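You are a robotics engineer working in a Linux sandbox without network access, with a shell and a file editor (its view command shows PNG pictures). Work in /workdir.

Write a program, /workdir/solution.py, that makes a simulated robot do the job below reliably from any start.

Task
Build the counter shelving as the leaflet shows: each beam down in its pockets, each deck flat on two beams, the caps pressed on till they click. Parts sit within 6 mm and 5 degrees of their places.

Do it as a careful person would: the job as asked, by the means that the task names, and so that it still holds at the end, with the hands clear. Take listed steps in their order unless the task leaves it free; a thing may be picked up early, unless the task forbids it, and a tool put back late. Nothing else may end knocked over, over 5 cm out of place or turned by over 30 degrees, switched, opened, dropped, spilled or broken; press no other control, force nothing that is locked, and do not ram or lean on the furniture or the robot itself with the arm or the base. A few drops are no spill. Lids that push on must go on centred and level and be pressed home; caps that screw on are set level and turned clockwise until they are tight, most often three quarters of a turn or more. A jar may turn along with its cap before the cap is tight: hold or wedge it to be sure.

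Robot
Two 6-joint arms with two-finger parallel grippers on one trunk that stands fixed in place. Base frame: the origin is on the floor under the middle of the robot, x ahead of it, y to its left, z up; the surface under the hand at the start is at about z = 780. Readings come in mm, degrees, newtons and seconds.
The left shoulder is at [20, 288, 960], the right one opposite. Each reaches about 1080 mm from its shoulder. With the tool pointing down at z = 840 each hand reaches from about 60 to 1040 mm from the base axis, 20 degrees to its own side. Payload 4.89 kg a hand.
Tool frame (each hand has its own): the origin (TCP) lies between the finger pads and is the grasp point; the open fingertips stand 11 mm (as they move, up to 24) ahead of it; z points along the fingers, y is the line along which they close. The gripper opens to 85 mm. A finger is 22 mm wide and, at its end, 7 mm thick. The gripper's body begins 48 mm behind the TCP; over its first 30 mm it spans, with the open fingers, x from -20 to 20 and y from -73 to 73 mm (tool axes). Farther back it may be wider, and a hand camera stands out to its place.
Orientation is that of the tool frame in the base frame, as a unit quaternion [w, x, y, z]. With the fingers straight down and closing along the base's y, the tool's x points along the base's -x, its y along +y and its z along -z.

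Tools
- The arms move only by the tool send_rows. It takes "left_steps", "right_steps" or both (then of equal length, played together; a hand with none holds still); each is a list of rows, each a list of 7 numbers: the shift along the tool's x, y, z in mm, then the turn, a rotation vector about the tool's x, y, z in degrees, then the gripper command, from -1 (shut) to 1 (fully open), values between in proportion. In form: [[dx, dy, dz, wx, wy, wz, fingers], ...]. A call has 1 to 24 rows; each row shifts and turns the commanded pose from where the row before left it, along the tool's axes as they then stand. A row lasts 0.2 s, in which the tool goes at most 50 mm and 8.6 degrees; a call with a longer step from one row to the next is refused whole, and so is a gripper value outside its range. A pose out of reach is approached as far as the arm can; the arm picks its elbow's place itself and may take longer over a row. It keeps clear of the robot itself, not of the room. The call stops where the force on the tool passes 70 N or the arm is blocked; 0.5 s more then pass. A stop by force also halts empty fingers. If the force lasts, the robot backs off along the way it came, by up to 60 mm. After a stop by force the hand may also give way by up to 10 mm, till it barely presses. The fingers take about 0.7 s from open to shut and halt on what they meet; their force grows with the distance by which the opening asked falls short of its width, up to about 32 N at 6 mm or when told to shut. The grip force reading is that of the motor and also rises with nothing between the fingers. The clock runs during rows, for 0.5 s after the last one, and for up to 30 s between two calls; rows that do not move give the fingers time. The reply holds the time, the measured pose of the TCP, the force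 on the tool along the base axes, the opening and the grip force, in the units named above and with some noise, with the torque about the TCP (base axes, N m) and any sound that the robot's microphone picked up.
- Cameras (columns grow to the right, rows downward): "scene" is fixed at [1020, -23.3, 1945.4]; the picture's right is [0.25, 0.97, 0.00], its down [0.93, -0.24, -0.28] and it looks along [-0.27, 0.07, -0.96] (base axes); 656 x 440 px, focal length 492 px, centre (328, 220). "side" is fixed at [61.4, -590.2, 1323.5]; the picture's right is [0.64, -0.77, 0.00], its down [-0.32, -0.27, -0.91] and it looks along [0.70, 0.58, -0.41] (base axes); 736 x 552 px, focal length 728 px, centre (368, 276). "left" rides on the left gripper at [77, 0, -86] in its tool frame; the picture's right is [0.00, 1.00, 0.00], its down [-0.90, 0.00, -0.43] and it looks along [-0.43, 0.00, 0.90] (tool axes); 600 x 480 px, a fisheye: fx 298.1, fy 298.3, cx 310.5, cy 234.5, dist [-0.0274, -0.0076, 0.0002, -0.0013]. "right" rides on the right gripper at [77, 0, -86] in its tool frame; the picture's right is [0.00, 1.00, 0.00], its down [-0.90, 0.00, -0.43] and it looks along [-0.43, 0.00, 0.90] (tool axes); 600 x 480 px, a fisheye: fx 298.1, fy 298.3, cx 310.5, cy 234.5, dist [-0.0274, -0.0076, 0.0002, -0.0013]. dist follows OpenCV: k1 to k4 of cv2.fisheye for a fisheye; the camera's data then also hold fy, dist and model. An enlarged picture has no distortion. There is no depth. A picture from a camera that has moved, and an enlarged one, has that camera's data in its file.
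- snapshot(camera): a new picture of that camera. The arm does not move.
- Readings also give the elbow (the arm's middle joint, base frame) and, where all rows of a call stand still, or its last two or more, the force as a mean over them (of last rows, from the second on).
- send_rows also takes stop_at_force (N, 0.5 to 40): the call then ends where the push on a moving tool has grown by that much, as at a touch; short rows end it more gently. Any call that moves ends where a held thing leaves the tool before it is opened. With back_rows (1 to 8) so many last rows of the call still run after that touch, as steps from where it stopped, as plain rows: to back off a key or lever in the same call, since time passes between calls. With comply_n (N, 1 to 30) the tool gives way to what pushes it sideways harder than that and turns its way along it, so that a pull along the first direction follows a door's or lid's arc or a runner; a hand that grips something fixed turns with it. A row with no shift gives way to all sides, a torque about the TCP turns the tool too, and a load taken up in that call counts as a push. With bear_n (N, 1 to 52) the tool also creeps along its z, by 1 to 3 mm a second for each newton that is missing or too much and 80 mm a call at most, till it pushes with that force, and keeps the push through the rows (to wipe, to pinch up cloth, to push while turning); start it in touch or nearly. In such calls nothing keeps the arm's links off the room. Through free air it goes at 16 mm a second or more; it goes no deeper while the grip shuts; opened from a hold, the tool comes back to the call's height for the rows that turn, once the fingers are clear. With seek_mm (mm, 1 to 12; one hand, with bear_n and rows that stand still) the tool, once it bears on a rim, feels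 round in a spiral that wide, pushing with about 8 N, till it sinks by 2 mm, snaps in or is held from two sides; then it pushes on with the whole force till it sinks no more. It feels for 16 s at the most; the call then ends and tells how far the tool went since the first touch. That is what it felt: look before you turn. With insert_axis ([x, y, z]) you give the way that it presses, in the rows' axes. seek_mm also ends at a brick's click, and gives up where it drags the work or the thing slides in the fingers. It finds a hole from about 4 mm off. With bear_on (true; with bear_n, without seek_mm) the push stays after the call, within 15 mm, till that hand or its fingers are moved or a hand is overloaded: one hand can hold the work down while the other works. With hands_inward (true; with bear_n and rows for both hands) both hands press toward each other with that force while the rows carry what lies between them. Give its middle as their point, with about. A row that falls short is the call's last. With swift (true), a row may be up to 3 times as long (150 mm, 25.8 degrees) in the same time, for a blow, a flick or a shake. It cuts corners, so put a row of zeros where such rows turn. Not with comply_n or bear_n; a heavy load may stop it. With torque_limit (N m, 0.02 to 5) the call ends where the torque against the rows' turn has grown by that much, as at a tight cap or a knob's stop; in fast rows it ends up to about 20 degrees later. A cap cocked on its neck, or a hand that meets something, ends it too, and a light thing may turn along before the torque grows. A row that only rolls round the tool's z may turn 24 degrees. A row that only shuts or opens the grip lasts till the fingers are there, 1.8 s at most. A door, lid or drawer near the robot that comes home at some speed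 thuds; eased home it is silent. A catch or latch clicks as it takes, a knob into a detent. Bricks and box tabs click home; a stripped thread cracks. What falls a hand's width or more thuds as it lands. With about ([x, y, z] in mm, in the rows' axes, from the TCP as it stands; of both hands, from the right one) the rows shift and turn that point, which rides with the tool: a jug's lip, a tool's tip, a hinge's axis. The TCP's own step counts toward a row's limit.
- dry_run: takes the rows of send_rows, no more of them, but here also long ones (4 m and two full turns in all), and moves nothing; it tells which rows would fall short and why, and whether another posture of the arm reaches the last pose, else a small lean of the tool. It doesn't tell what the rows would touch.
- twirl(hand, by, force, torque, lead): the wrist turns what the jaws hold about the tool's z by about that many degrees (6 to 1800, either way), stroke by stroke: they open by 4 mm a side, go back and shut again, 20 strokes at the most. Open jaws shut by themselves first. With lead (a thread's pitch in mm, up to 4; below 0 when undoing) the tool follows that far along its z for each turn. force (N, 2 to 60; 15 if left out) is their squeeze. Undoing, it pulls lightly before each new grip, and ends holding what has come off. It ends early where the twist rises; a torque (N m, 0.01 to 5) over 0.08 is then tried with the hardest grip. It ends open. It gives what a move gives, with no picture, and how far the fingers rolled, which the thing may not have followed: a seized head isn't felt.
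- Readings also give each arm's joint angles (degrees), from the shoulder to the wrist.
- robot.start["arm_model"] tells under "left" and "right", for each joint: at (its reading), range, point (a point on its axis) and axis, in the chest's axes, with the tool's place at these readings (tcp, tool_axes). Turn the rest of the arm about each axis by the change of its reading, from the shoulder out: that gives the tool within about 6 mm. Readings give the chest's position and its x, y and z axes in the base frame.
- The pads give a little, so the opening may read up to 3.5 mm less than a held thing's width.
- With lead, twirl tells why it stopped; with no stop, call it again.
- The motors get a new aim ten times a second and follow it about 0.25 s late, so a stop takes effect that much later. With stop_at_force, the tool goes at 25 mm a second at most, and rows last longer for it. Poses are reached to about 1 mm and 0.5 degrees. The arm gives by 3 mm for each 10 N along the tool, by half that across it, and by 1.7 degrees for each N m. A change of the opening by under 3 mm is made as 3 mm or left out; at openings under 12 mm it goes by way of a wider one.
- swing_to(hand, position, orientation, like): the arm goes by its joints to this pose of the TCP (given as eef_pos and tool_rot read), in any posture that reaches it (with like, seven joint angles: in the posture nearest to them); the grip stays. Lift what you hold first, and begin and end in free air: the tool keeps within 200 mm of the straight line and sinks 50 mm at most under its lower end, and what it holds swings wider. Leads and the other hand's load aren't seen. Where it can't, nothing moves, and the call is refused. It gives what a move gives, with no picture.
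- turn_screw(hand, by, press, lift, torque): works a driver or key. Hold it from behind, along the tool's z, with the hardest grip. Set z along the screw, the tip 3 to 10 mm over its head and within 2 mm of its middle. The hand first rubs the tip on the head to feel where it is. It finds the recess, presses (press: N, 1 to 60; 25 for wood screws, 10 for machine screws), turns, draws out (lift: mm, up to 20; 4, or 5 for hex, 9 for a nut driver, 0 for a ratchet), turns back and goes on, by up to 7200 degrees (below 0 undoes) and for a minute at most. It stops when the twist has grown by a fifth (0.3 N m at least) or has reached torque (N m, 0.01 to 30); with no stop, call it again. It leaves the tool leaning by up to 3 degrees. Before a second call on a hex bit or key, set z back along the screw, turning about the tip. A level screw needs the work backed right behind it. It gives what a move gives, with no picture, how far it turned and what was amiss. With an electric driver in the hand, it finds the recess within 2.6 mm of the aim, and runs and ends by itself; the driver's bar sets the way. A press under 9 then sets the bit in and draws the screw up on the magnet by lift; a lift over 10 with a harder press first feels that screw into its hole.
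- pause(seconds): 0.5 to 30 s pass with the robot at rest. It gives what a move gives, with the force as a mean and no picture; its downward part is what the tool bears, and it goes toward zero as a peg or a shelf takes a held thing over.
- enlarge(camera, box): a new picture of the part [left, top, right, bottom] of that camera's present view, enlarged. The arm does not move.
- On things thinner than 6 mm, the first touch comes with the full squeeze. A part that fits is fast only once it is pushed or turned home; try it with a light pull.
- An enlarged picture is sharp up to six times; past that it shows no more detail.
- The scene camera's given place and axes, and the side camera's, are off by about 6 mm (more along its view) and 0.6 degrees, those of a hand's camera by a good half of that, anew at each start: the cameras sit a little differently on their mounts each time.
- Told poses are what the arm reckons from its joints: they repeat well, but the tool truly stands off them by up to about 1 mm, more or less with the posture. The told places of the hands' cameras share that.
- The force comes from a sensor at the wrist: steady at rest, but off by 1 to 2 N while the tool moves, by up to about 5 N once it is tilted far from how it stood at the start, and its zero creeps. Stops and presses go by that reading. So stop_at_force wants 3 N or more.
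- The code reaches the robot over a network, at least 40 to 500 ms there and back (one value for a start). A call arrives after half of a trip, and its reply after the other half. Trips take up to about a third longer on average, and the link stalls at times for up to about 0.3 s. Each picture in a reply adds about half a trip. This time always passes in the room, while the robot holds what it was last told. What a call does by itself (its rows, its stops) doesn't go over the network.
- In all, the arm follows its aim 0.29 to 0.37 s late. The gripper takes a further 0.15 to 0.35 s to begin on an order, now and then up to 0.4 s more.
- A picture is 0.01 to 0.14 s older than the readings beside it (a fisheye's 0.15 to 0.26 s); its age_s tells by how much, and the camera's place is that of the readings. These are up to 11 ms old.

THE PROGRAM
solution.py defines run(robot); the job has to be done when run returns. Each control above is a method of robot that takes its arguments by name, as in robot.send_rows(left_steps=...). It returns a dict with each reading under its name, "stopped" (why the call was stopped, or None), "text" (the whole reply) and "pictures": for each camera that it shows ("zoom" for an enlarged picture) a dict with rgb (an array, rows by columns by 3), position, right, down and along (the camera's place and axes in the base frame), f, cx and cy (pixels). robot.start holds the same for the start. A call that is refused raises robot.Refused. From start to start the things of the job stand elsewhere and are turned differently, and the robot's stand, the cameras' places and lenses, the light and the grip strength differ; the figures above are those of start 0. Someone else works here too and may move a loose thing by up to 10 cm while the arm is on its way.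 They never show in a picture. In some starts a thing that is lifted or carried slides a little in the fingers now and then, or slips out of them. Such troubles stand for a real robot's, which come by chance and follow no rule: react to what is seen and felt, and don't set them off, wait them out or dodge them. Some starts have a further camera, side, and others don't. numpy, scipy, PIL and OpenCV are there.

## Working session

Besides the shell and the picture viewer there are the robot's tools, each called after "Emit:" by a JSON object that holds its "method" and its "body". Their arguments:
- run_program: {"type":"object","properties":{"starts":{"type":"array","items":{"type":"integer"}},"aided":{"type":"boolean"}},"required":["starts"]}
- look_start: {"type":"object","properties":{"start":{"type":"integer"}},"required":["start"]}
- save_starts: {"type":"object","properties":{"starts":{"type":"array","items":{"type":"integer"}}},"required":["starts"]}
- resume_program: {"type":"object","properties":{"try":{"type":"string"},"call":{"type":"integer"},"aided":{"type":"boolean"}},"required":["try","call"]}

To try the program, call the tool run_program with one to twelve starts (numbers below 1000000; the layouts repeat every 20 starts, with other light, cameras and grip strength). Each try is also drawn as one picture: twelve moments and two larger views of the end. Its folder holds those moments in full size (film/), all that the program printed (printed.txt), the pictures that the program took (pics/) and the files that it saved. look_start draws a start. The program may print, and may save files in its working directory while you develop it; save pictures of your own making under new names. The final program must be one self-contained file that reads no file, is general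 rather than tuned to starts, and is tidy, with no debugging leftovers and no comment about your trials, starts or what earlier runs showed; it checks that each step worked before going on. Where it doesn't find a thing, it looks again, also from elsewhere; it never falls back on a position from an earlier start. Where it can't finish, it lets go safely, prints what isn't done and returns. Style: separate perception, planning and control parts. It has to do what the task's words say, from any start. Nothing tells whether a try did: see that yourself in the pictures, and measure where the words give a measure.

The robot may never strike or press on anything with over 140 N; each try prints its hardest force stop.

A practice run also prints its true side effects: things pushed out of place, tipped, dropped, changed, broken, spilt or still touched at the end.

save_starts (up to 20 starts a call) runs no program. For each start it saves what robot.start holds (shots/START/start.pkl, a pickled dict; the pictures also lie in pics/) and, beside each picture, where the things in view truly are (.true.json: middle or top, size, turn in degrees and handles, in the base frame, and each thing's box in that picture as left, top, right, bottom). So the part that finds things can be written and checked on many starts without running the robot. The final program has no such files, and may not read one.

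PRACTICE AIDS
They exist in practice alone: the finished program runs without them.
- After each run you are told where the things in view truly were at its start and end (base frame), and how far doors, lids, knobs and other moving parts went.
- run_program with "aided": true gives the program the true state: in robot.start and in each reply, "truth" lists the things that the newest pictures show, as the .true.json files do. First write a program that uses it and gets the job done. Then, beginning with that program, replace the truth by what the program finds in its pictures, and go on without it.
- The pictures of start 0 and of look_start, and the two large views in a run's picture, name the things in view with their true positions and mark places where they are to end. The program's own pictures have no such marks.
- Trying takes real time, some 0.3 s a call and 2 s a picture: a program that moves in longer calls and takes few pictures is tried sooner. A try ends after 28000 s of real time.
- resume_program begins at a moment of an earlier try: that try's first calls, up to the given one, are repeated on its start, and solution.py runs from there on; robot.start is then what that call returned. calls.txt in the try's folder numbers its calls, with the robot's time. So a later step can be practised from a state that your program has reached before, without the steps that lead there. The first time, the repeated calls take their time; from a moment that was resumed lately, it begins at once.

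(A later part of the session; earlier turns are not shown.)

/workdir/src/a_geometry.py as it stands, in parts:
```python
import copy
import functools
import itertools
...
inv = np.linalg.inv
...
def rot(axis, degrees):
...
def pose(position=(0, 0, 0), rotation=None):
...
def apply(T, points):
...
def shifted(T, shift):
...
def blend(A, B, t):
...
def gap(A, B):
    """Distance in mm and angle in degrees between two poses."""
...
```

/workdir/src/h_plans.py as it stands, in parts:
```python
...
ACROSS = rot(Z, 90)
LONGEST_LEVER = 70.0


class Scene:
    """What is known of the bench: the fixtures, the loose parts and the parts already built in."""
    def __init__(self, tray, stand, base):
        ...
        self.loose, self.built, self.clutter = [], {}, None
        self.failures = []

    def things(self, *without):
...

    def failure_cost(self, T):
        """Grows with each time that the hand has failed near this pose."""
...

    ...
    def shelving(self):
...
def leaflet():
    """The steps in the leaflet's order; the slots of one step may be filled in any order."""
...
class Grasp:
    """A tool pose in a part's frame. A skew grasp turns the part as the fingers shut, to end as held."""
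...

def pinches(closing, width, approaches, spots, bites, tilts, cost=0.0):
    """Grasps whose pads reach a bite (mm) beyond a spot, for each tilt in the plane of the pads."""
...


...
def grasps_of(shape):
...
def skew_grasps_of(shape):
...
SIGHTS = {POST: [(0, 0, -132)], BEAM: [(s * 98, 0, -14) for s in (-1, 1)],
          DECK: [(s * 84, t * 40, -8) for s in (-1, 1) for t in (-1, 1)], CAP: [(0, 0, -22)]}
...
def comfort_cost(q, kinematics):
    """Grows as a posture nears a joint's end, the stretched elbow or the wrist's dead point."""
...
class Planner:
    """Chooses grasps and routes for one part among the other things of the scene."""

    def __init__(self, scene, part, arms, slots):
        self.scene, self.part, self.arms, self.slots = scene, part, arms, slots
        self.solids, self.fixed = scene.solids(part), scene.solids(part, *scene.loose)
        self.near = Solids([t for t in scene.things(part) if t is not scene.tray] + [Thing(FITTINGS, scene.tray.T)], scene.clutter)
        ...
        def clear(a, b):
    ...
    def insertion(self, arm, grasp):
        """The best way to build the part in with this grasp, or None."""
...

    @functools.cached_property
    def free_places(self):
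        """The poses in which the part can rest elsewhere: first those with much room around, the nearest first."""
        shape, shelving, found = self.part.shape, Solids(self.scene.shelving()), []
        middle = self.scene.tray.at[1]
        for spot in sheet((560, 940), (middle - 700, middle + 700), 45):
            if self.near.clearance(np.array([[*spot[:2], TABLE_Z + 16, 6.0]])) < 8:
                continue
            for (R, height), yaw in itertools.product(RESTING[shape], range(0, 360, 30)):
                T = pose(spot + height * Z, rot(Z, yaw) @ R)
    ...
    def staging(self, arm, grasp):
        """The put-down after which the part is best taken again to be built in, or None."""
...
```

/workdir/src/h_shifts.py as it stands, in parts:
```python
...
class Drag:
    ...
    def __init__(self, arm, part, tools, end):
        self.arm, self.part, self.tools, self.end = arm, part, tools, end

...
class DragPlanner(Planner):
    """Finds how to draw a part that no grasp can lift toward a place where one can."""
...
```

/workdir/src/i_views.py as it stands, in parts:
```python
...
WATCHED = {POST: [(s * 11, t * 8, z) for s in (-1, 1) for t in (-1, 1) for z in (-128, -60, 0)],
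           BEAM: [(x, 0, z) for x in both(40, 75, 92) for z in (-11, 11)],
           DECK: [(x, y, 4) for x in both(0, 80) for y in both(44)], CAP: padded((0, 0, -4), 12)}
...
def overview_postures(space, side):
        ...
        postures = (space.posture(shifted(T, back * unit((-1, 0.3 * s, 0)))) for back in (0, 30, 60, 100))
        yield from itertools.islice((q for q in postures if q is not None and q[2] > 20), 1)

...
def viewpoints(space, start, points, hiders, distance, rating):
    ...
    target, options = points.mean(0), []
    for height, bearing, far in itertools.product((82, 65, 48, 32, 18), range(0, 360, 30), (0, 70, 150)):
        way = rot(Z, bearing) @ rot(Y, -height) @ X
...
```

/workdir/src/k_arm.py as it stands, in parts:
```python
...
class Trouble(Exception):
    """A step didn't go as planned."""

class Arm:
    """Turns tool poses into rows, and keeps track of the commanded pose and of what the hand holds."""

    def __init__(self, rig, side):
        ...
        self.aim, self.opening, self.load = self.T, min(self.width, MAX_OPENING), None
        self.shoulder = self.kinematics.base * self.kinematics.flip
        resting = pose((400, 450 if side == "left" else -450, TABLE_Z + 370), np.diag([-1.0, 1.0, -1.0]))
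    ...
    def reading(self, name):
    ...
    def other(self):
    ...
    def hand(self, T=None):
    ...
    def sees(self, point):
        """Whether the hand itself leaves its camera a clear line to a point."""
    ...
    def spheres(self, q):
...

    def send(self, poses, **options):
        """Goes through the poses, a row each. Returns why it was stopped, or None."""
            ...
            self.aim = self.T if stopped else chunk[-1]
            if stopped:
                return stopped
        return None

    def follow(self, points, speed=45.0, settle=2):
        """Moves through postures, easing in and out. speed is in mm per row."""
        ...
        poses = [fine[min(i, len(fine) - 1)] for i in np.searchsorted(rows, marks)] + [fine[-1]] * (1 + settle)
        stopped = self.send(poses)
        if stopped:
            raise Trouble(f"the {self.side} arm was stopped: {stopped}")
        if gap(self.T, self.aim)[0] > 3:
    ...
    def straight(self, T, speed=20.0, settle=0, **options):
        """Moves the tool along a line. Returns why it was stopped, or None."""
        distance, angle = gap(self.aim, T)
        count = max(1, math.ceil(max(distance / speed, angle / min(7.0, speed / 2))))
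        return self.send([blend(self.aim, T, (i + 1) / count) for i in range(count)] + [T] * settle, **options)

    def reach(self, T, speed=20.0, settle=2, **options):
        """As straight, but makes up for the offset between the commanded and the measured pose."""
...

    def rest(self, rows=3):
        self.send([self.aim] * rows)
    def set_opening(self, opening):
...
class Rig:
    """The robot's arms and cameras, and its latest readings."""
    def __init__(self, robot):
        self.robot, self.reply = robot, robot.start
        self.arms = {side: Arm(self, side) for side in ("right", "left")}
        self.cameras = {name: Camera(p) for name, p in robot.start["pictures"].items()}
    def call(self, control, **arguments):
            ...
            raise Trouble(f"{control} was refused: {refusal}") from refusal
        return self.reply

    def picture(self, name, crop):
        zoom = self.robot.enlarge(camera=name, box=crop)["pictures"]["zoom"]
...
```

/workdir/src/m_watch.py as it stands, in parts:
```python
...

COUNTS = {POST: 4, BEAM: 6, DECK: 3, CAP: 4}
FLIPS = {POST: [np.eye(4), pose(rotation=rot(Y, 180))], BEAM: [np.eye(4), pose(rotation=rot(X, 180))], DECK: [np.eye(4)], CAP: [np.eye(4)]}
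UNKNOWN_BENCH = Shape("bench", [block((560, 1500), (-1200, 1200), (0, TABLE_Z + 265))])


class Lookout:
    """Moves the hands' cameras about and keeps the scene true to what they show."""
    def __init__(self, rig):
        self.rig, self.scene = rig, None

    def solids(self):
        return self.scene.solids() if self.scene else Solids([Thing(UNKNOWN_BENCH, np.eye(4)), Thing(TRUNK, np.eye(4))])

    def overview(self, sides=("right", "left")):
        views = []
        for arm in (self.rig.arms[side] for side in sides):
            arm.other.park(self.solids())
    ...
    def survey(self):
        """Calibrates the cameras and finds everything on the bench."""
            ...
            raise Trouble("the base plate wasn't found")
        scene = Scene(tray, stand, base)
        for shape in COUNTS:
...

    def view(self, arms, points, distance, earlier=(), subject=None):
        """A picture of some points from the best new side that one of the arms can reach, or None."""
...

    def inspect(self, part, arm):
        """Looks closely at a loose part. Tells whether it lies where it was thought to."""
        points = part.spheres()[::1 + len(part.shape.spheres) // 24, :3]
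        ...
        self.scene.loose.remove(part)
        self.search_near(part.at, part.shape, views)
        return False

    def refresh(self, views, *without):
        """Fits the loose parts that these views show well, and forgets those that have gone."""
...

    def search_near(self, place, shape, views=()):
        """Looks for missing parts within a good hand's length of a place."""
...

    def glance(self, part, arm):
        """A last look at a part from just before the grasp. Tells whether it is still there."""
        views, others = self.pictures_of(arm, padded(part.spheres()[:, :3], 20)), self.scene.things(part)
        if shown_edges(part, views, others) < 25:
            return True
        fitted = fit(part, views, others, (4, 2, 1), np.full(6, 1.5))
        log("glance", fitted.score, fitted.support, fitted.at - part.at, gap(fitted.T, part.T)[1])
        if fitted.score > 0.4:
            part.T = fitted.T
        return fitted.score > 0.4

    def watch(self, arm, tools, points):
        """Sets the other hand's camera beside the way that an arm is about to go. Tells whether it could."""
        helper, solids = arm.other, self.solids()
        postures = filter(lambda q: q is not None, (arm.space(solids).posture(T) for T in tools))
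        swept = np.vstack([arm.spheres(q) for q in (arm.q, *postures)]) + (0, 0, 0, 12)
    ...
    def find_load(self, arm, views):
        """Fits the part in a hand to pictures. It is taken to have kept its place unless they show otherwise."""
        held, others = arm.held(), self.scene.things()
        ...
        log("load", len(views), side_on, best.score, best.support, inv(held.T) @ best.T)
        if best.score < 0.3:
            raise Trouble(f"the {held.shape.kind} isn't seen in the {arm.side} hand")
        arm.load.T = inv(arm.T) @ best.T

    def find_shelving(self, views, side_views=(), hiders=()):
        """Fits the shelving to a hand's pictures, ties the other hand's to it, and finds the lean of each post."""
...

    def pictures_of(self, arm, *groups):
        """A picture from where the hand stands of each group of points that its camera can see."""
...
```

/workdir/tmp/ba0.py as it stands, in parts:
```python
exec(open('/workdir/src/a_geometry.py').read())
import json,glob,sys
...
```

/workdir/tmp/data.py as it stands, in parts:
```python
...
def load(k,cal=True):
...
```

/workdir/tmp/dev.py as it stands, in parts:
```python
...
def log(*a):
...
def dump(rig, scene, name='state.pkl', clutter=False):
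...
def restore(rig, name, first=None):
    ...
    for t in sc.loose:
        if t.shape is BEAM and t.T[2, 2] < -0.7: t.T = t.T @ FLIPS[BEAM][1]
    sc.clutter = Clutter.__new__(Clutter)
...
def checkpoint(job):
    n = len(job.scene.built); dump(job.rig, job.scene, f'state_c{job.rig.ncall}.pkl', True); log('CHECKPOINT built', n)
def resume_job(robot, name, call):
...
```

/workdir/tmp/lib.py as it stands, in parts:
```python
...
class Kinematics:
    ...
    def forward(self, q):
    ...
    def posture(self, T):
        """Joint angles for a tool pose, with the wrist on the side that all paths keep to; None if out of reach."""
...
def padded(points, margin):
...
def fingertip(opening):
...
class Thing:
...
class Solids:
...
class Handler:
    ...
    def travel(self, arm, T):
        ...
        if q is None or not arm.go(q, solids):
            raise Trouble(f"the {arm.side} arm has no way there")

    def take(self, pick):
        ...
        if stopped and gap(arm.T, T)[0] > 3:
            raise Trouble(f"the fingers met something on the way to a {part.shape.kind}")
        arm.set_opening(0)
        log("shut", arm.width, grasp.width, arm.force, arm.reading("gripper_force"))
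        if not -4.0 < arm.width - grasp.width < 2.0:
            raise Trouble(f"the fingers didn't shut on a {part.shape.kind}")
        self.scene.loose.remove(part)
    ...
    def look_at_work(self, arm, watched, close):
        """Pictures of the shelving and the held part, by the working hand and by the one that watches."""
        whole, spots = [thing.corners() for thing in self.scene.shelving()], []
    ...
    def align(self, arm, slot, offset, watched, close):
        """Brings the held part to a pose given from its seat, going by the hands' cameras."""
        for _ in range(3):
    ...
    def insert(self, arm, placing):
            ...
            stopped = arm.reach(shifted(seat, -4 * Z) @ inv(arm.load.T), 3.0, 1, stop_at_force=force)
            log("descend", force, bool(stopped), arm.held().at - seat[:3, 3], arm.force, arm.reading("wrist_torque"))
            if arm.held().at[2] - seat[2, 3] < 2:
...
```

View /workdir/tmp/m1.png

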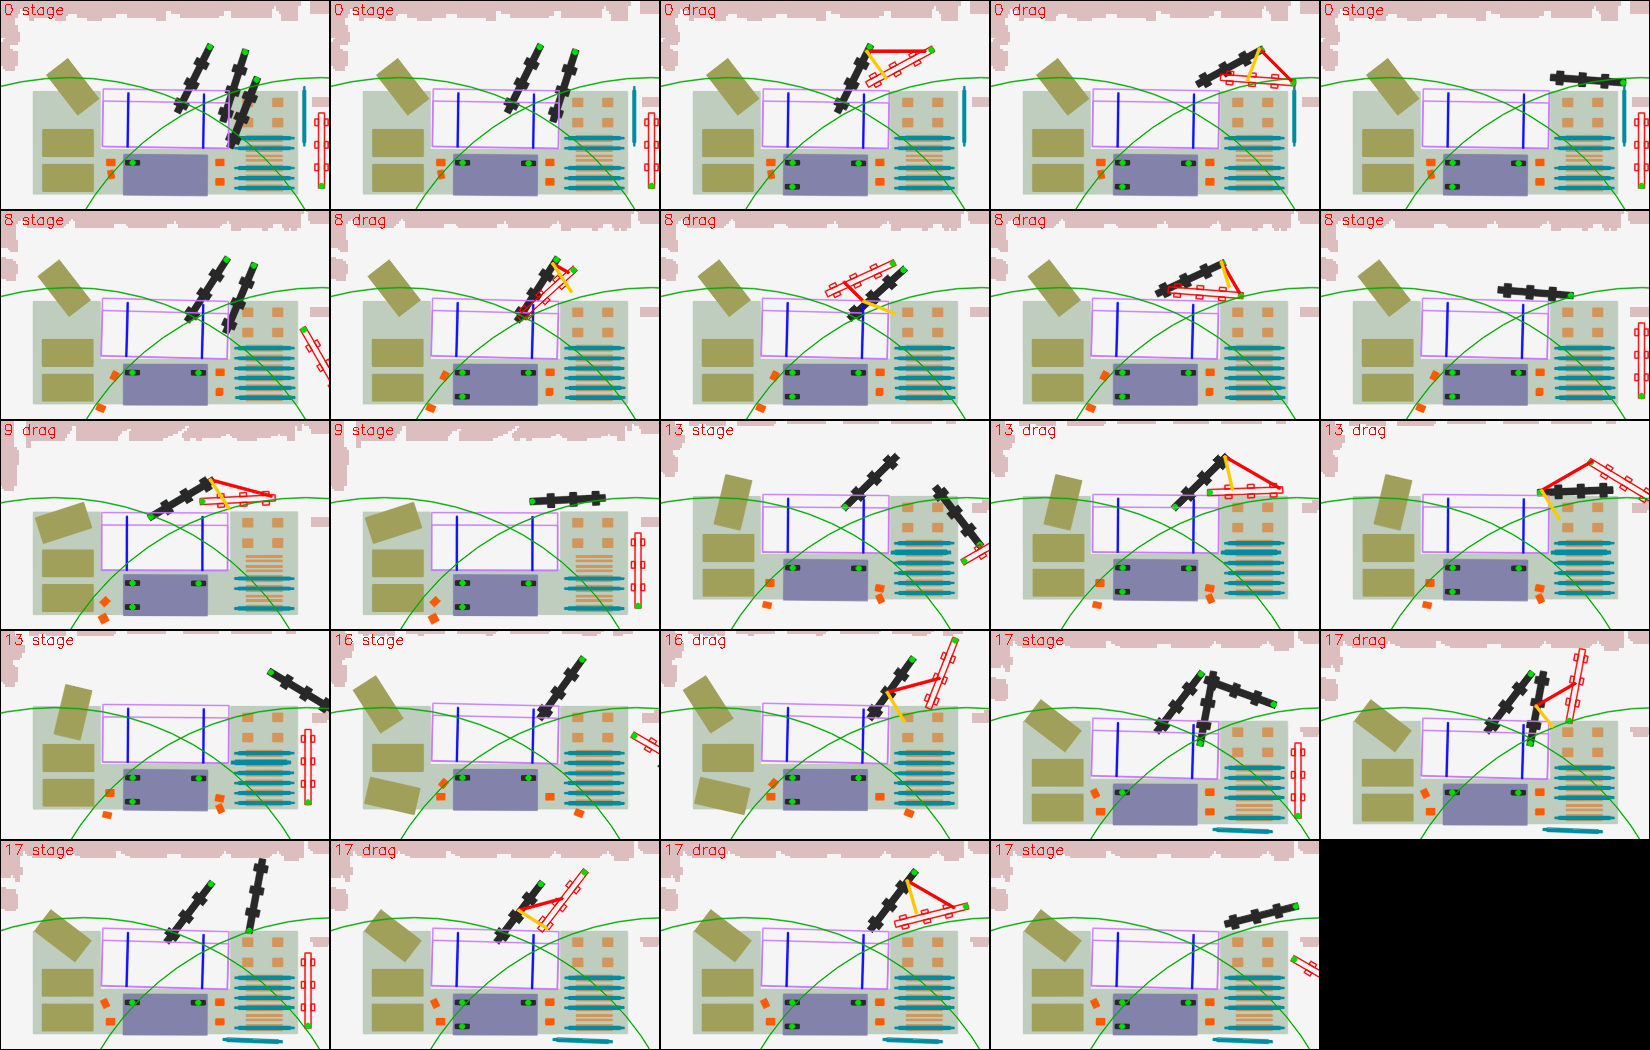

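```bash
cd /workdir; python3 - <<'E'
p='src/k_arm.py'; s=open(p).read()
s=s.replace('''class Arm:
''','''class Lost(Trouble):
    """A part has left the fingers."""


class Arm:
''')
s=s.replace('''        self.shoulder =''','''        self.grip, self.trail = 0.0, []
        self.shoulder =''',1)
s=s.replace('''    @functools.cached_property
    def parked_other(self):
        return self.other.spheres(self.other.resting)
''','''    @functools.cached_property
    def parked(self):
        return self.spheres(self.resting)

    @property
    def parked_other(self):
        """The other arm once it has made way. It stays over the bench while it holds something."""
        return self.other.spheres(self.other.q) if self.other.load else self.other.parked
''')
i=s.index('    def go('); j=s.index('    def send(')
s=s[:i]+'''    def back_off(self, solids):
        """Feels its way out of a tight place."""
        door = self.space(solids).exit(self.T)
        if gap(door, self.T)[0] > 1:
            self.reach(door, 5.0, stop_at_force=8)

    def go(self, q, solids):
        """Goes round the solids to a posture, the last stretch by feel if it is tight. Tells whether there was a way."""
        self.back_off(solids)
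        space, goal = self.space(solids), self.kinematics.forward(q)
        door = space.exit(goal)
        points = space.path(self.q, q if door is goal else space.posture(door))
        if points:
            self.follow(points)
            if door is not goal:
                self.creep(goal)
        return bool(points)

    def park(self, solids):
        if not self.load and sweep(self.q, self.resting) > 30 and not self.go(self.resting, solids):
            raise Trouble(f"the {self.side} arm has no way back")

'''+s[j:]
s=s.replace('''            if stopped:
                return stopped
        return None
''','''            if self.load and self.width < 0.5 * self.grip:
                self.load = None
                raise Lost(f"a part has slipped out of the {self.side} hand")
            if stopped:
                return stopped
        return None
''')
s=s.replace('''        stopped = self.send(poses)
        if stopped:
            raise''','''        self.trail = []
        stopped = self.send(poses)
        if stopped:
            self.rest()
            raise''')
s=s.replace('''        distance, angle = gap(self.aim, T)
        count''','''        distance, angle = gap(self.aim, T)
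        self.trail.append(self.aim)
        count''')
s=s.replace('''    def rest(self''','''    def creep(self, T, force=6.0, speed=5.0):
        """Reaches a pose by feel, where nothing should be in the way."""
        if self.reach(T, speed, stop_at_force=force):
            self.rest()
            raise Trouble(f"the {self.side} hand met something")

    def retrace(self, mark=0):
        """Goes back along its straight moves, to where it stood when it had made so many of them."""
        for T in self.trail[mark:][::-1]:
            if gap(self.aim, T)[0] > 3:
                self.straight(T, 5.0, stop_at_force=12)
        del self.trail[mark:]

    def rest(self''')
s=s.replace('''        self.robot, self.reply = robot, robot.start
''','''        self.robot, self.reply, self.sounds = robot, robot.start, []
''')
s=s.replace('''        return self.reply

    def picture(''','''        if self.reply.get("heard"):
            self.sounds.append(str(self.reply["heard"]))
        return self.reply

    def picture(''')
open(p,'w').write(s)

p='src/i_views.py'; s=open(p).read()
s=s.replace("if q is not None and q[2] > 20), 1)","if q is not None and q[2] > 20 and space.room(q) > 8), 1)")
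s=s.replace("(82, 65, 48, 32, 18), range(0, 360, 30)","(82, 65, 48, 32, 18, 9), range(0, 360, 30)")
s+='''

def hidden_places(scene, views):
    """Spots on the bench, in the lee of the stand or the shelving, that fewer than two of the views show."""
    middle = scene.tray.at[1]
    spots = sheet((scene.tray.at[0] + BENCH_EDGE, FARTHEST - 40), (middle - 500, middle + 500), 35) + (TABLE_Z + 16) * Z
    hiders = Solids(list(filter(None, [scene.stand, *scene.shelving()])))
    spots = spots[hiders.gaps(np.column_stack([spots, np.zeros(len(spots))])) > 6]
    shown = sum((view.contains(view.project(spots)[0]) & ~hiders.hide(view.eye, spots) for view in views), np.zeros(len(spots)))
    return spots[shown < 2]
'''
open(p,'w').write(s)

p='src/h_plans.py'; s=open(p).read()
s=s.replace('''    def failure_cost(''','''    def open_slots(self, *shapes):
        """The empty slots of the leaflet's first unfinished step, or of the first that takes one of these shapes."""
        steps = ([slot for slot in step if slot not in self.built and slot.shape in (shapes or COUNTS)] for step in leaflet())
        return next(filter(None, steps), [])

    def missing(self, shape):
        return COUNTS[shape] - sum(thing.shape is shape for thing in self.things())

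    def failure_cost(''')
s=s.replace("LONGEST_LEVER = 70.0\n","LONGEST_LEVER = 70.0\nCOUNTS = {POST: 4, BEAM: 6, DECK: 3, CAP: 4}\n")
s=s.replace('''    def __init__(self, scene, part, arms, slots):
        self.scene, self.part, self.arms, self.slots = scene, part, arms, slots
''','''    def __init__(self, scene, part, arms):
        self.scene, self.part, self.arms, self.slots = scene, part, arms, scene.open_slots(part.shape)
''')
open(p,'w').write(s)

p='src/h_shifts.py'; s=open(p).read()
s+='''

# ---------------------------------------------------------------- planning: the next move

def next_move(scene, arms, parts):
    """What is best done next with one of these parts: a pick to build it in or to lay it elsewhere, or a drag; or None."""
    planners = [DragPlanner(scene, part, arms) for part in parts]

    def direct(planner):
        # Beams that lie on their side suit only some of the slots, so they are used when they can be.
        plan = planner.direct(grasps_of(planner.part.shape))
        return plan and (plan[0] - 30 * (planner.part.shape is BEAM and planner.part.T[2, 2] < 0.7), plan[1])

    def removal(planner):
        shape = planner.part.shape
        plan = planner.removal(grasps_of(shape)) or planner.removal(skew_grasps_of(shape))
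        return plan and (plan[0] + 45, plan[1])

    def drag(planner):
        plan = planner.drag()
        return plan and (90 + 0.01 * plan[0], plan[1])

    cost, move = np.inf, None
    for kind, least in ((direct, 0), (removal, 50), (drag, 95)):
        if cost > least:
            cost, move = min([(cost, move), *filter(None, map(kind, planners))], key=lambda plan: plan[0])
    return move


def in_the_way(scene, parts):
    """The loose parts of other kinds that lie close to these."""
    wanted = Solids(parts)
    return [other for other in scene.loose if other not in parts and wanted.clearance(other.spheres()) < 25]
'''
open(p,'w').write(s)

p='src/m_watch.py'; s=open(p).read()
s=s.replace("COUNTS = {POST: 4, BEAM: 6, DECK: 3, CAP: 4}\n","")
i=s.index('FLIPS ='); j=s.index('UNKNOWN_BENCH =')
s=s[:i]+s[j:]
s=s.replace('''        self.rig, self.scene = rig, None
''','''        self.rig, self.scene = rig, None

    @property
    def free_arms(self):
        return [arm for arm in self.rig.arms.values() if not arm.load]
''')
s=s.replace('''    def overview(self, sides=("right", "left")):
        views = []
        for arm in (self.rig.arms[side] for side in sides):''','''    def overview(self):
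        views = []
        for arm in self.free_arms:''')
i=s.index('        scene = Scene(tray'); j=s.index('    def view(')
s=s[:i]+'''        self.scene = Scene(tray, stand, base)
        self.detect(views)
        self.scene.clutter = Clutter(views, self.scene.things(), tray)
        if any(map(self.scene.missing, COUNTS)):
            self.peek(views)

    def detect(self, views, low=BENCH[0], high=BENCH[1] + 63 * Z):
        """Adds to the scene the missing parts that the views show between two corners."""
        for shape in filter(self.scene.missing, COUNTS):
            found = find_parts(shape, views, self.scene.things(), self.scene.missing(shape), low, high)
            log("found", shape.kind, [(part.at, part.merit) for part in found] if len(found) < 3 else len(found))
            self.scene.loose += found

    def peek(self, views):
        """Looks into the places that the views leave hidden, till no part is missing."""
        views, done = list(views), np.zeros((1, 3))
        for _ in range(3):
            spots = hidden_places(self.scene, views)
            spots = spots[spatial.distance.cdist(spots, done).min(1) > 100]
            if len(spots) < 4 or not any(map(self.scene.missing, COUNTS)):
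                return
            close = spatial.distance.cdist(spots, spots) < 130
            spots = spots[close[close.sum(1).argmax()]]
            done = np.vstack([done, spots.mean(0)])
            log("peek", done[-1], len(spots))
            views += self.views(self.free_arms, spots, 260.0, 3)
            self.detect(views, *box_round(done[-1], 280, 63))

    def search(self):
        """Looks over the whole bench again. Tells whether that found a missing part."""
        before = len(self.scene.loose)
        views = self.overview()
        self.refresh(views)
        self.detect(views)
        self.detect(views, *box_round(self.scene.base.at, 170, 290))
        self.peek(views)
        return len(self.scene.loose) > before

'''+s[j:]
s=s.replace('''    def inspect(self, part, arm):
        """Looks closely at a loose part. Tells whether it lies where it was thought to."""''','''    def inspect(self, part, arm):
        """Looks closely at a loose part. Tells whether it lies about where it was thought to."""''')
s=s.replace("        self.search_near(part.at, part.shape, views)\n","        self.search_near(part.at, views)\n")
i=s.index('    def search_near('); j=s.index('    def glance(')
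s=s[:i]+'''    def search_near(self, place, views=()):
        """Looks for missing parts within a good hand's length of a place."""
        points = place * (1, 1, 0) + sheet((-150, 150), (-150, 150), 75) + (TABLE_Z + 30) * Z
        views = [*views, *self.views(self.free_arms, points, 330.0, 3)]
        self.refresh(views)
        self.detect(views, *box_round(place, 260, 63))
        if np.linalg.norm((place - self.scene.base.at)[:2]) < 250:
            self.detect(views, *box_round(self.scene.base.at, 170, 290))

'''+s[j:]
s=s.replace('''        """A last look at a part from just before the grasp. Tells whether it is still there."""''','''        """A last look at a part from just before the touch, to see that it is still there."""''')
s=s.replace('''        if shown_edges(part, views, others) < 25:
            return True
''','''        if shown_edges(part, views, others) < 25:
            return
''')
s=s.replace('''        if fitted.score > 0.4:
            part.T = fitted.T
        return fitted.score > 0.4
''','''        if fitted.score < 0.4:
            raise Trouble(f"a {part.shape.kind} has moved")
        part.T = fitted.T
''')
s=s.replace('''        helper, solids = arm.other, self.solids()
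''','''        helper, solids = arm.other, self.solids()
''')
s=s.replace('''        if best.score < 0.3:
            raise Trouble(f"the {held.shape.kind} isn't seen in the {arm.side} hand")
        arm.load.T = inv(arm.T) @ best.T
''','''        if best.score > 0.3:
            arm.load.T = inv(arm.T) @ best.T
        return best.score > 0.3 or shown_edges(held, views, others) < 25
''')
s=s.replace('''It is taken to have kept its place unless they show otherwise."""''','''Tells whether they agree with where it is then taken to be."""''')
s=s.replace('''    def pictures_of(''','''    def seated(self, slot, T, views):
        """Whether a part lies at its seat T, going by these views or, if they leave a doubt, by closer ones."""
        others = self.scene.things(self.scene.built.get(slot))
        for closer in (False, True):
            if closer:
                self.scene.built[slot] = Thing(slot.shape, T)
                views = self.views(self.free_arms, apply(T, WATCHED[slot.shape]), 260.0, 3, self.scene.built[slot])
                del self.scene.built[slot]
                self.find_shelving(views, hiders=[Thing(slot.shape, T)])
            part = fit(Thing(slot.shape, T), views, others, (5, 3, 1.5, 1), SEAT_SLACK[slot.shape])
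            distance, angle = gap(part.T, T)
            log("SEATED", slot, part.score, part.support, inv(T) @ part.T)
            if part.score > 0.45 and distance < 3.5 and angle < 3.5:
                return True
        self.detect(views, *box_round(self.scene.base.at, 170, 290))
        for part in self.scene.loose:
            if part.shape is slot.shape and any(np.all(np.less(gap(part.T @ S, T), (4, 5))) for S in part.shape.symmetries):
                self.scene.loose.remove(part)
                return True
        return False

    def pictures_of(''')
s=s.replace('''UNKNOWN_BENCH =''','''SEAT_SLACK = {POST: np.array([2.0, 2.0, 8.0, 1.0, 1.0, 1.0]), BEAM: np.array([2.0, 2.0, 6.0, 0.3, 4.0, 1.0]),
              DECK: np.array([3.0, 3.0, 5.0, 3.0, 3.0, 2.0]), CAP: np.array([1.0, 1.0, 4.0, 1.0, 1.0, 1.0])}
UNKNOWN_BENCH =''',1)
s=s.replace('''class Lookout:''','''def box_round(place, reach, height):
    """Two corners of the space over the bench round a place."""
    return np.r_[np.maximum(place - reach, BENCH[0])[:2], TABLE_Z], np.r_[np.minimum(place + reach, BENCH[1])[:2], TABLE_Z + height]


class Lookout:''')
open(p,'w').write(s)
E
cat > src/n_handle.py <<'E'


# ---------------------------------------------------------------- control: handling parts

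ENTRY = {POST: SOCKET_DEPTH, BEAM: POCKET_HEIGHT, DECK: DECK_CLEAT, CAP: CAP_HEIGHT - CAP_ROOF}
DRAG_PRESS, GIVE = 5.0, 0.5


class Handler:
    """Takes parts, draws them nearer, lays them down and builds them in."""

    def __init__(self, rig, lookout):
        self.rig, self.lookout = rig, lookout

    @property
    def scene(self):
        return self.lookout.scene

    def travel(self, arm, T, opening=None):
        solids = self.scene.solids()
        arm.other.park(solids)
        if opening is not None:
            arm.back_off(solids)
            arm.set_opening(opening)
        q = arm.kinematics.posture(T)
        if q is None or not arm.go(q, solids):
            raise Trouble(f"the {arm.side} arm has no way there")

    @contextlib.contextmanager
    def attempt(self, arm, T):
        """Notes a failure at the tool pose T, and then backs the hand out the way it came."""
        try:
            yield
        except Trouble:
            self.scene.failures.append(T)
            arm.retrace()
            raise

    def take(self, pick):
        arm, part, grasp, planned = pick.arm, pick.part, pick.grasp, pick.T
        with self.attempt(arm, planned):
            self.travel(arm, shifted(planned, pick.back), grasp.opening)
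        self.lookout.glance(part, arm)
        T = pick.T
        with self.attempt(arm, T):
            arm.reach(shifted(T, 0.35 * pick.back), 14.0)
            stopped = arm.reach(T, 5.0, stop_at_force=6)
            log("approach", stopped, inv(T) @ arm.T, arm.force)
            if stopped and gap(arm.T, T)[0] > 3:
                raise Trouble(f"the fingers met something on the way to a {part.shape.kind}")
            self.lift(pick, [shifted(P, T[:3, 3] - planned[:3, 3]) for P in pick.lifts])
        self.lookout.find_load(arm, self.lookout.pictures_of(arm, padded(arm.held().spheres()[:, :3], 25)))

    def lift(self, pick, poses):
        """Shuts the fingers on a part and draws it out; puts it back if it doesn't come."""
        arm, part, grasp, mark = pick.arm, pick.part, pick.grasp, len(pick.arm.trail)
        try:
            arm.set_opening(0)
            log("shut", arm.width, grasp.width, arm.force, arm.reading("gripper_force"))
            if not -4.0 < arm.width - grasp.width < 5.0:
                raise Trouble(f"the fingers didn't shut on a {part.shape.kind}")
            self.scene.loose.remove(part)
            arm.load, arm.grip = Thing(part.shape, grasp.held), arm.width
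            for P in poses:
                arm.creep(P, 12.0)
            log("lifted", arm.width, arm.force)
            if not -4.0 < arm.width - grasp.width < 1.5:
                raise Trouble(f"a {part.shape.kind} lies askew in the fingers")
        except Lost:
            raise
        except Trouble:
            arm.retrace(mark)
            if arm.load:
                self.scene.loose.append(part)
            arm.load = None
            arm.set_opening(grasp.opening)
            raise

    def release(self, arm):
        arm.load = None
        arm.set_opening(arm.width + 14)
        arm.straight(arm.aim @ pose(-30 * Z), 5.0, 1, stop_at_force=8)
        arm.trail = []

    def put_down(self, arm, placing):
        above, down = (P @ inv(arm.load.T) for P in placing.poses)
        with self.attempt(arm, down):
            self.travel(arm, above)
            self.lookout.find_load(arm, self.lookout.pictures_of(arm, padded(arm.held().spheres()[:, :3], 25)))
            down = placing.poses[-1] @ inv(arm.load.T)
            arm.creep(shifted(down, 35 * Z))
            stopped = arm.reach(shifted(down, -10 * Z), 4.0, stop_at_force=5)
            log("put down", stopped, arm.T[2, 3] - down[2, 3])
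            if arm.T[2, 3] - down[2, 3] > 15:
                raise Trouble(f"something lies where a {arm.load.shape.kind} was to go")
        self.scene.loose.append(arm.held())
        self.release(arm)

    def drag(self, drag):
        """Sets the shut fingertips on a part and draws it along, keeping a light press on it."""
        arm, part, before = drag.arm, drag.part, drag.part.T
        with self.attempt(arm, drag.tools[0]):
            self.travel(arm, shifted(drag.tools[0], 12 * Z), 0)
        self.lookout.glance(part, arm)
        with self.attempt(arm, drag.tools[0]):
            first = shifted(drag.tools[0], (part.at - before[:3, 3]) * (1, 1, 0))
            arm.creep(shifted(first, 10 * Z))
            arm.rest()
            unloaded = arm.force
            stopped = arm.reach(shifted(first, -12 * Z), 2.0, 1, stop_at_force=3)
            log("touch", stopped, arm.T[:3, 3] - first[:3, 3], arm.force - unloaded)
            if not stopped:
                raise Trouble(f"the fingertips didn't meet a {part.shape.kind}")
        arm.straight(shifted(arm.aim, -DRAG_PRESS * GIVE * Z), 2.0, 2)
        level, step, done = arm.T[2, 3], drag.tools[1][:3, 3] - drag.tools[0][:3, 3], 0
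        while done < len(drag.tools) - 1:
            push = arm.force - unloaded
            log("  drag", done, arm.T[:3, 3] - first[:3, 3], push)
            if np.linalg.norm(push[:2]) > 12 or arm.T[2, 3] < level - 7:
                break
            rise = np.clip(0.7 * GIVE * (push[2] - DRAG_PRESS), -3, 3)
            if arm.straight(shifted(arm.aim, step + rise * Z), 5.0, 2, stop_at_force=14):
                break
            done += 1
        arm.straight(shifted(arm.T, 12 * Z), 5.0, 1)
        self.scene.failures.append(drag.tools[0])
        part.T = blend(before, drag.end, done / (len(drag.tools) - 1))

    def look_at_work(self, arm, watched, close):
        """Pictures of the shelving and the held part, by the working hand and by the one that watches."""
        whole, spots = [thing.corners() for thing in self.scene.shelving()], []
        if arm.load:
            held = arm.held()
            whole.append(padded(held.spheres()[::4, :3], 15))
            spots = [padded(spot, 22) for spot in apply(held.T, SIGHTS[held.shape]) if close and arm.sees(spot)]
        return (self.lookout.pictures_of(arm, np.vstack(whole), *spots[:1]),
                self.lookout.pictures_of(arm.other, np.vstack(whole)) if watched else [])

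    def align(self, arm, slot, offset, watched, close):
        """Brings the held part to a pose given from its seat, going by the hands' cameras."""
        for _ in range(3):
            views, side_views = self.look_at_work(arm, watched, close)
            self.lookout.find_shelving(views, side_views, [arm.held()])
            if not self.lookout.find_load(arm, views + side_views):
                raise Trouble(f"the {slot} isn't where the fingers took it")
            goal = self.scene.seat(slot) @ offset
            distance, angle = gap(arm.held().T, goal)
            log("align", goal[:3, 3] - arm.held().at, angle)
            if angle > 8 and not Planner(self.scene, arm.held(), [arm]).insertion(arm, held_grasp(arm)):
                raise Trouble(f"the {slot} has turned too far in the fingers")
            arm.creep(goal @ inv(arm.load.T), speed=4.0)
            if distance < 2.5 and angle < 1.5:
                return

    def descend(self, arm, slot, offset):
        """Lowers the held part onto its seat, with more force only once it has entered. Tells whether it got there."""
        seat = self.scene.seat(slot) @ offset
        for force in (6, 12, 20):
            stopped = arm.reach(shifted(seat, -7 * Z) @ inv(arm.load.T), 3.0, 1, stop_at_force=force)
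            height = arm.held().at[2] - seat[2, 3]
            log("descend", force, bool(stopped), arm.held().at - seat[:3, 3], arm.force, arm.reading("wrist_torque"))
            if not stopped or height < 2.5 or height > ENTRY[slot.shape] - 4:
                break
        return bool(stopped) and height < (4 if slot.shape is CAP else 2.5)

    def press(self, arm, most):
        """Presses straight down, harder step by step, till a click is heard. Tells whether there was one."""
        start, heard = arm.aim, len(self.rig.sounds)
        for depth in np.arange(2.5, 40, 2.5):
            stopped = arm.straight(shifted(start, -depth * Z), 2.5, 2)
            log("  press", depth, arm.T[2, 3] - start[2, 3], arm.force, self.rig.sounds[heard:])
            if stopped or self.clicked(heard) or arm.force[2] > most or arm.T[2, 3] < start[2, 3] - 12:
                break
        arm.straight(arm.T, 5.0, 2)
        return self.clicked(heard)

    def clicked(self, since):
        return any("snap" in sound or "click" in sound for sound in self.rig.sounds[since:])

    def insert(self, arm, placing):
        slot, heard = placing.slot, len(self.rig.sounds)
        offsets = [inv(self.scene.seat(slot)) @ P for P in placing.poses]
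        tools = [P @ inv(arm.load.T) for P in placing.poses]
        with self.attempt(arm, tools[-1]):
            self.travel(arm, tools[0])
            points = np.vstack([apply(placing.poses[k], WATCHED[slot.shape]) for k in (0, -2, -1)])
            watched = self.lookout.watch(arm, [tools[-1] @ pose(-45 * Z), *tools], points)
            log("watched", watched, (arm.other.T @ CAMERA_MOUNT)[:3, 3] - placing.poses[-1][:3, 3])
            self.align(arm, slot, offsets[0], watched, False)
            for offset in offsets[1:-1]:
                arm.creep(self.scene.seat(slot) @ offset @ inv(arm.load.T))
                self.align(arm, slot, offset, watched, True)
            for retries in (2, 1, 0):
                mark = len(arm.trail)
                if self.descend(arm, slot, offsets[-1]):
                    break
                if not retries:
                    raise Trouble(f"the {slot} doesn't go in")
                arm.retrace(mark)
                self.align(arm, slot, offsets[-2], watched, True)
        if slot.shape is CAP and not self.clicked(heard):
            self.press(arm, 36)
        self.release(arm)
        views, side_views = self.look_at_work(arm, watched, False)
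        self.lookout.find_shelving(views, side_views, [Thing(slot.shape, self.scene.seat(slot) @ offsets[-1])])
        seat = self.scene.seat(slot) @ offsets[-1]
        if not self.lookout.seated(slot, seat, views + side_views):
            raise Trouble(f"the {slot} isn't in its place")
        self.scene.built[slot] = Thing(slot.shape, seat)
        if slot.shape is CAP and not self.clicked(heard):
            self.scene.unclicked.append(slot)

    def press_home(self, slot):
        """Presses a cap that sits on its post with the shut fingertips. Tells whether it clicked."""
        top = apply(self.scene.built[slot].T, CAP_HEIGHT / 2 * Z)
        arm, T = fingertip_press(self.scene, self.lookout.free_arms, top)
        with self.attempt(arm, T):
            self.travel(arm, shifted(T, 25 * Z), 0)
            self.lookout.find_shelving(self.look_at_work(arm, False, False)[0])
            T = shifted(T, apply(self.scene.built[slot].T, CAP_HEIGHT / 2 * Z) - top)
            arm.creep(shifted(T, 12 * Z))
            if not arm.reach(shifted(T, -8 * Z), 3.0, 1, stop_at_force=5):
                raise Trouble(f"the fingertips didn't meet the {slot}")
            clicked = self.press(arm, 56)
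        arm.straight(shifted(arm.aim, 30 * Z), 10.0, 1)
        return clicked
E
cat > src/p_job.py <<'E'


# ---------------------------------------------------------------- the job

MOST_MOVES, MOST_SEARCHES = 30, 3


class Job:
    """Works through the leaflet. Each move is chosen from the scene as it then is, so that a failed one is made good."""

    def __init__(self, rig):
        self.rig, self.arms = rig, list(rig.arms.values())
        self.lookout = Lookout(rig)
        self.handler = Handler(rig, self.lookout)
        self.inspected, self.insertions, self.searches = [], 0, 0

    @property
    def scene(self):
        return self.lookout.scene

    def build(self):
        """Makes moves till the shelving is done, or till they no longer lead anywhere."""
        moves, built = 0, 0
        while moves < MOST_MOVES and self.searches <= MOST_SEARCHES and self.undone():
            try:
                self.move()
            except Trouble as trouble:
                log("TROUBLE", trouble)
                self.inspected = []
            moves += 1
            if self.scene and len(self.scene.built) > built:
                moves, built, self.searches = 0, len(self.scene.built), 0
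            checkpoint(self)

    def undone(self):
        slots = [slot for step in leaflet() for slot in step]
        return [slot for slot in slots if not self.scene or slot not in self.scene.built or slot in self.scene.unclicked]

    def move(self):
        if not self.scene:
            self.searches += 1
            return self.lookout.survey()
        if not self.scene.open_slots():
            return self.finish_cap(self.scene.unclicked[0])
        arm = next((arm for arm in self.arms if arm.load), None)
        try:
            return self.deliver(arm) if arm else self.fetch(self.scene.open_slots()[0].shape)
        except Lost:
            self.lookout.search_near(next(arm for arm in self.arms if arm.width < 2 and not arm.load and arm.grip).T[:3, 3])
            raise

    def fetch(self, shape):
        """Takes a part of this shape, or does what brings one nearer to being taken."""
        parts = [part for part in self.scene.loose if part.shape is shape]
        move = next_move(self.scene, self.arms, parts) or next_move(self.scene, self.arms, in_the_way(self.scene, parts))
        if move and move.part not in self.inspected:
            if not self.lookout.inspect(move.part, move.arm):
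                return
            self.inspected.append(move.part)
            again = next_move(self.scene, self.arms, [move.part])
            if type(again) is not type(move) or again.cost > move.cost + 15:
                return
            move = again
        if not move:
            return self.look_again(parts)
        self.inspected, self.insertions = [], 0
        log("MOVE", type(move).__name__, move.part.shape.kind, move.part.T, move.arm.side, move.cost, move.grasp.T if isinstance(move, Pick) else move.end)
        if isinstance(move, Pick):
            self.handler.take(move)
        else:
            self.handler.drag(move)

    def look_again(self, parts):
        """Where no move is in sight: looks closely at the parts that are known, then for those that aren't."""
        part = next((part for part in parts if part not in self.inspected), None)
        if part:
            self.inspected.append(part)
            self.lookout.inspect(part, min(self.arms, key=lambda arm: np.linalg.norm(arm.shoulder - part.at)))
        else:
            self.searches += 1
            self.scene.failures.clear()
            self.lookout.search()

    def deliver(self, arm):
        """Builds the held part in if that is due and the grasp allows it, and else lays it down."""
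        planner, grasp = Planner(self.scene, arm.held(), self.arms), held_grasp(arm)
        due = self.scene.open_slots()[0].shape is arm.load.shape and self.insertions < 2
        placing = due and planner.insertion(arm, grasp)
        if placing:
            self.insertions += 1
            log("INSERT", placing.slot, placing.cost)
            return self.handler.insert(arm, placing)
        placing = planner.staging(arm, grasp)
        if not placing:
            raise Trouble(f"there is no place to lay a {arm.load.shape.kind} down")
        log("STAGE", placing.poses[-1])
        return self.handler.put_down(arm, placing)

    def finish_cap(self, slot):
        self.searches += 1
        if self.handler.press_home(slot):
            self.scene.unclicked.remove(slot)
            self.searches = 0

    def wind_up(self):
        """Lays down what is still held, and takes both hands clear."""
        for arm in self.arms:
            with contextlib.suppress(Trouble):
                if arm.load:
                    self.insertions = math.inf
                    self.deliver(arm)
            with contextlib.suppress(Trouble):
                arm.park(self.lookout.solids())


def run(robot):
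    job = Job(Rig(robot))
    job.build()
    job.wind_up()
    undone = job.undone()
    print("Not done: " + ", ".join(map(str, undone)) if undone else "The shelving is built.")
E
python3 - <<'E'
p='/workdir/src/a_geometry.py'; s=open(p).read(); s=s.replace('import copy\n','import contextlib\nimport copy\n'); open(p,'w').write(s)
p='/workdir/src/h_plans.py'; s=open(p).read()
s=s.replace("        self.failures = []\n","        self.failures, self.unclicked = [], []\n")
s=s.replace('''def pinches(''','''def held_grasp(arm):
    """The grasp that a hand has on its load, as last seen."""
    return Grasp(inv(arm.load.T), round(arm.width + 1), 0.0, None)


def pinches(''',1)
open(p,'w').write(s)
p='/workdir/src/h_shifts.py'; s=open(p).read()
s=s.replace('''self.arm, self.part, self.tools, self.end = arm, part, tools, end''','''self.arm, self.part, self.tools, self.end, self.cost = arm, part, tools, end, 0.0''')
s=s.replace('''key=lambda plan: plan[0])
    return move
''','''key=lambda plan: plan[0])
    if move:
        move.cost = cost
    return move
''')
s=s.replace('''    """The loose parts of other kinds that lie close to these."""''','''    """The other loose parts that lie close to these."""''')
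s+='''

def fingertip_press(scene, arms, point):
    """The arm and the tool pose that best set the shut fingertips on a point from above."""
    options = []
    for arm, yaw in itertools.product(arms, range(0, 360, 30)):
        T = pose(point + fingertip(0) * Z, rot(Z, yaw) @ rot(Y, 180))
        q = arm.kinematics.posture(T)
        if q is not None and Space(arm.kinematics, scene.solids(), arm.parked_other, 0).room(arm.kinematics.posture(shifted(T, 9 * Z))) > 5:
            options.append((comfort_cost(q, arm.kinematics) + 0.01 * sweep(arm.resting, q) + scene.failure_cost(T), arm, T))
    if not options:
        raise Trouble("no hand can press there")
    return min(options, key=lambda option: option[0])[1:]
'''
open(p,'w').write(s)
p='/workdir/src/k_arm.py'; s=open(p).read()
s=s.replace('''    """A part has left the fingers."""
''','''    """A part has left the fingers of a hand."""

    def __init__(self, arm):
        super().__init__(f"a part has slipped out of the {arm.side} hand")
        self.place = arm.T[:3, 3]
''').replace('''raise Lost(f"a part has slipped out of the {self.side} hand")''','raise Lost(self)')
open(p,'w').write(s)
p='/workdir/src/p_job.py'; s=open(p).read()
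s=s.replace('''        except Lost:
            self.lookout.search_near(next(arm for arm in self.arms if arm.width < 2 and not arm.load and arm.grip).T[:3, 3])
''','''        except Lost as lost:
            log("LOST", lost.place)
            self.lookout.search_near(lost.place)
''')
open(p,'w').write(s)
p='/workdir/tmp/dev.py'; s=open(p).read()
s=s.replace("t.T = t.T @ FLIPS[BEAM][1]","pass")
s=s.replace('''    n = len(job.scene.built); dump(job.rig, job.scene, f'state_c{job.rig.ncall}.pkl', True); log('CHECKPOINT built', n)''','''    if not job.scene or any(a.load for a in job.arms): return
    n = len(job.scene.built); dump(job.rig, job.scene, f'state_c{job.rig.ncall}.pkl', True); log('CHECKPOINT built', n, 'real', round(time.time() - T0), 'cpu', round(time.process_time()))
T0 = time.time()''')
open(p,'w').write(s)
E
cd tmp; cat > plan2.py <<'E'
from top import *
def job(k):
    sc=scene_of(k); msg=f'== {k}'
    sc.loose=[t for t in sc.loose if t.shape is not POST]
    for s in leaflet()[0]: sc.built[s]=Thing(POST,sc.seat(s))
    msg+=f' missing {[sc.missing(s) for s in COUNTS]} beams {[round(t.T[2,2],1) for t in sc.loose if t.shape is BEAM and t.T[2,2]<.95]} caps {[round(t.T[2,2],1) for t in sc.loose if t.shape is CAP and t.T[2,2]<.95]}\n'; t00=time.time()
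    for it in range(22):
        if not sc.open_slots(): break
        sh=sc.open_slots()[0].shape; parts=[t for t in sc.loose if t.shape is sh]; t0=time.time()
        m=next_move(sc,ARMS,parts)
        if not m: msg+=f' STUCK {sh.kind} {[say(p) for p in parts]}'; break
        if isinstance(m,Drag): msg+=f' DRAG {sh.kind}'; m.part.T=m.end; continue
        pl=Planner(sc,m.part,ARMS); pc=pl.insertion(m.arm,m.grasp)
        if pc: 
            msg+=f' {sh.kind[0]}{m.arm.side[0]}{m.cost:.0f}'+('F' if sh is BEAM and m.part.T[2,2]<.7 else ''); sc.loose.remove(m.part); sc.built[pc.slot]=Thing(sh,pc.poses[-1])
        else:
            pc=pl.staging(m.arm,m.grasp); msg+=f' STAGE {sh.kind} {m.cost:.0f} up {m.part.T[2,2]:.1f}>{pc.poses[-1][2,2]:.1f}'; m.part.T=pc.poses[-1]
    return msg+f'  {time.time()-t00:.0f}s'
if __name__=='__main__':
    from multiprocessing import Pool
    cv2.setNumThreads(1)
    for m in Pool(2).imap(job,[int(a) for a in sys.argv[1:]] or [k for k in KS if k!=14]): print(m,flush=True)
E
export OMP_NUM_THREADS=1; time python3 plan2.py
```

```text
== 0 missing [0, 0, 0, 0] beams [np.float64(-1.0)] caps [np.float64(-0.0)]
 br5 br12 dl5 br11 br12 dl5 br13 DRAG beam STUCK beam ['[ 747 -440  801] az-164 el-89 roll0']  80s
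== 1 missing [0, 0, 0, 0] beams [np.float64(-1.0), np.float64(-1.0), np.float64(-1.0), np.float64(-1.0)] caps [np.float64(0.1)]
 br16 br16 dl5 DRAG beam DRAG beam DRAG beam STUCK beam ['[ 680 -443  803] az177 el-78 roll1', '[ 748 -399  800] az-174 el-88 roll0', '[ 599 -319  801] az-62 el-89 roll1', '[ 782 -474  799] az-10 el-85 roll1']  234s
== 2 missing [0, 0, 0, 0] beams [np.float64(-1.0), np.float64(0.9), np.float64(-1.0)] caps [np.float64(0.9)]
 br13 br14 dl5 br16 DRAG beam br3 dl5 DRAG beam DRAG beam STUCK beam ['[ 683 -475  800] az-1 el-87 roll0', '[ 748 -487  802] az168 el-88 roll0']  150s
== 3 missing [0, 0, 0, 0] beams [np.float64(-1.0), np.float64(-1.0)] caps [np.float64(0.9), np.float64(0.0)]
 br10 br14 dl5 br11 br10 dl5 DRAG beam DRAG beam STUCK beam ['[ 683 -425  800] az-9 el-87 roll0', '[ 783 -425  799] az-2 el-86 roll0']  129s
== 4 missing [0, 0, 1, 1] beams [np.float64(-1.0), np.float64(-1.0)] caps []
 br14 br14 dl5 br13 br21 dl5 DRAG beam DRAG beam STUCK beam ['[ 453 -280  800] az171 el-89 roll0', '[ 748 -490  802] az-168 el-89 roll0']  113s
== 5 missing [0, 0, 0, 0] beams [np.float64(-1.0), np.float64(-1.0)] caps [np.float64(-0.1)]
 br14 br14 dl5 br11 br11 dl5 DRAG beam DRAG beam DRAG beam STUCK beam ['[ 704 -442  802] az-172 el-88 roll0', '[ 781 -475  800] az-1 el-85 roll0']  122s
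== 6 missing [0, 0, 0, 0] beams [np.float64(-1.0), np.float64(-1.0), np.float64(-1.0)] caps [np.float64(0.0)]
 br10 br13 dl5 br11 DRAG beam DRAG beam DRAG beam DRAG beam STUCK beam ['[ 714 -444  803] az166 el-87 roll1', '[ 747 -518  802] az12 el-88 roll0', '[ 781 -488  801] az21 el-88 roll1']  162s
== 7 missing [0, 0, 0, 0] beams [np.float64(-1.0), np.float64(0.9), np.float64(0.2), np.float64(0.9)] caps [np.float64(0.0)]
 br8 br14 dl5 br19 br21 dl5 br11F DRAG beam STUCK beam ['[ 452 -230  800] az-177 el-88 roll0']  65s
Still running in the background as job /tmp/bash_jobs.1000/e63ddc0c0c8e (pid 5378).
```

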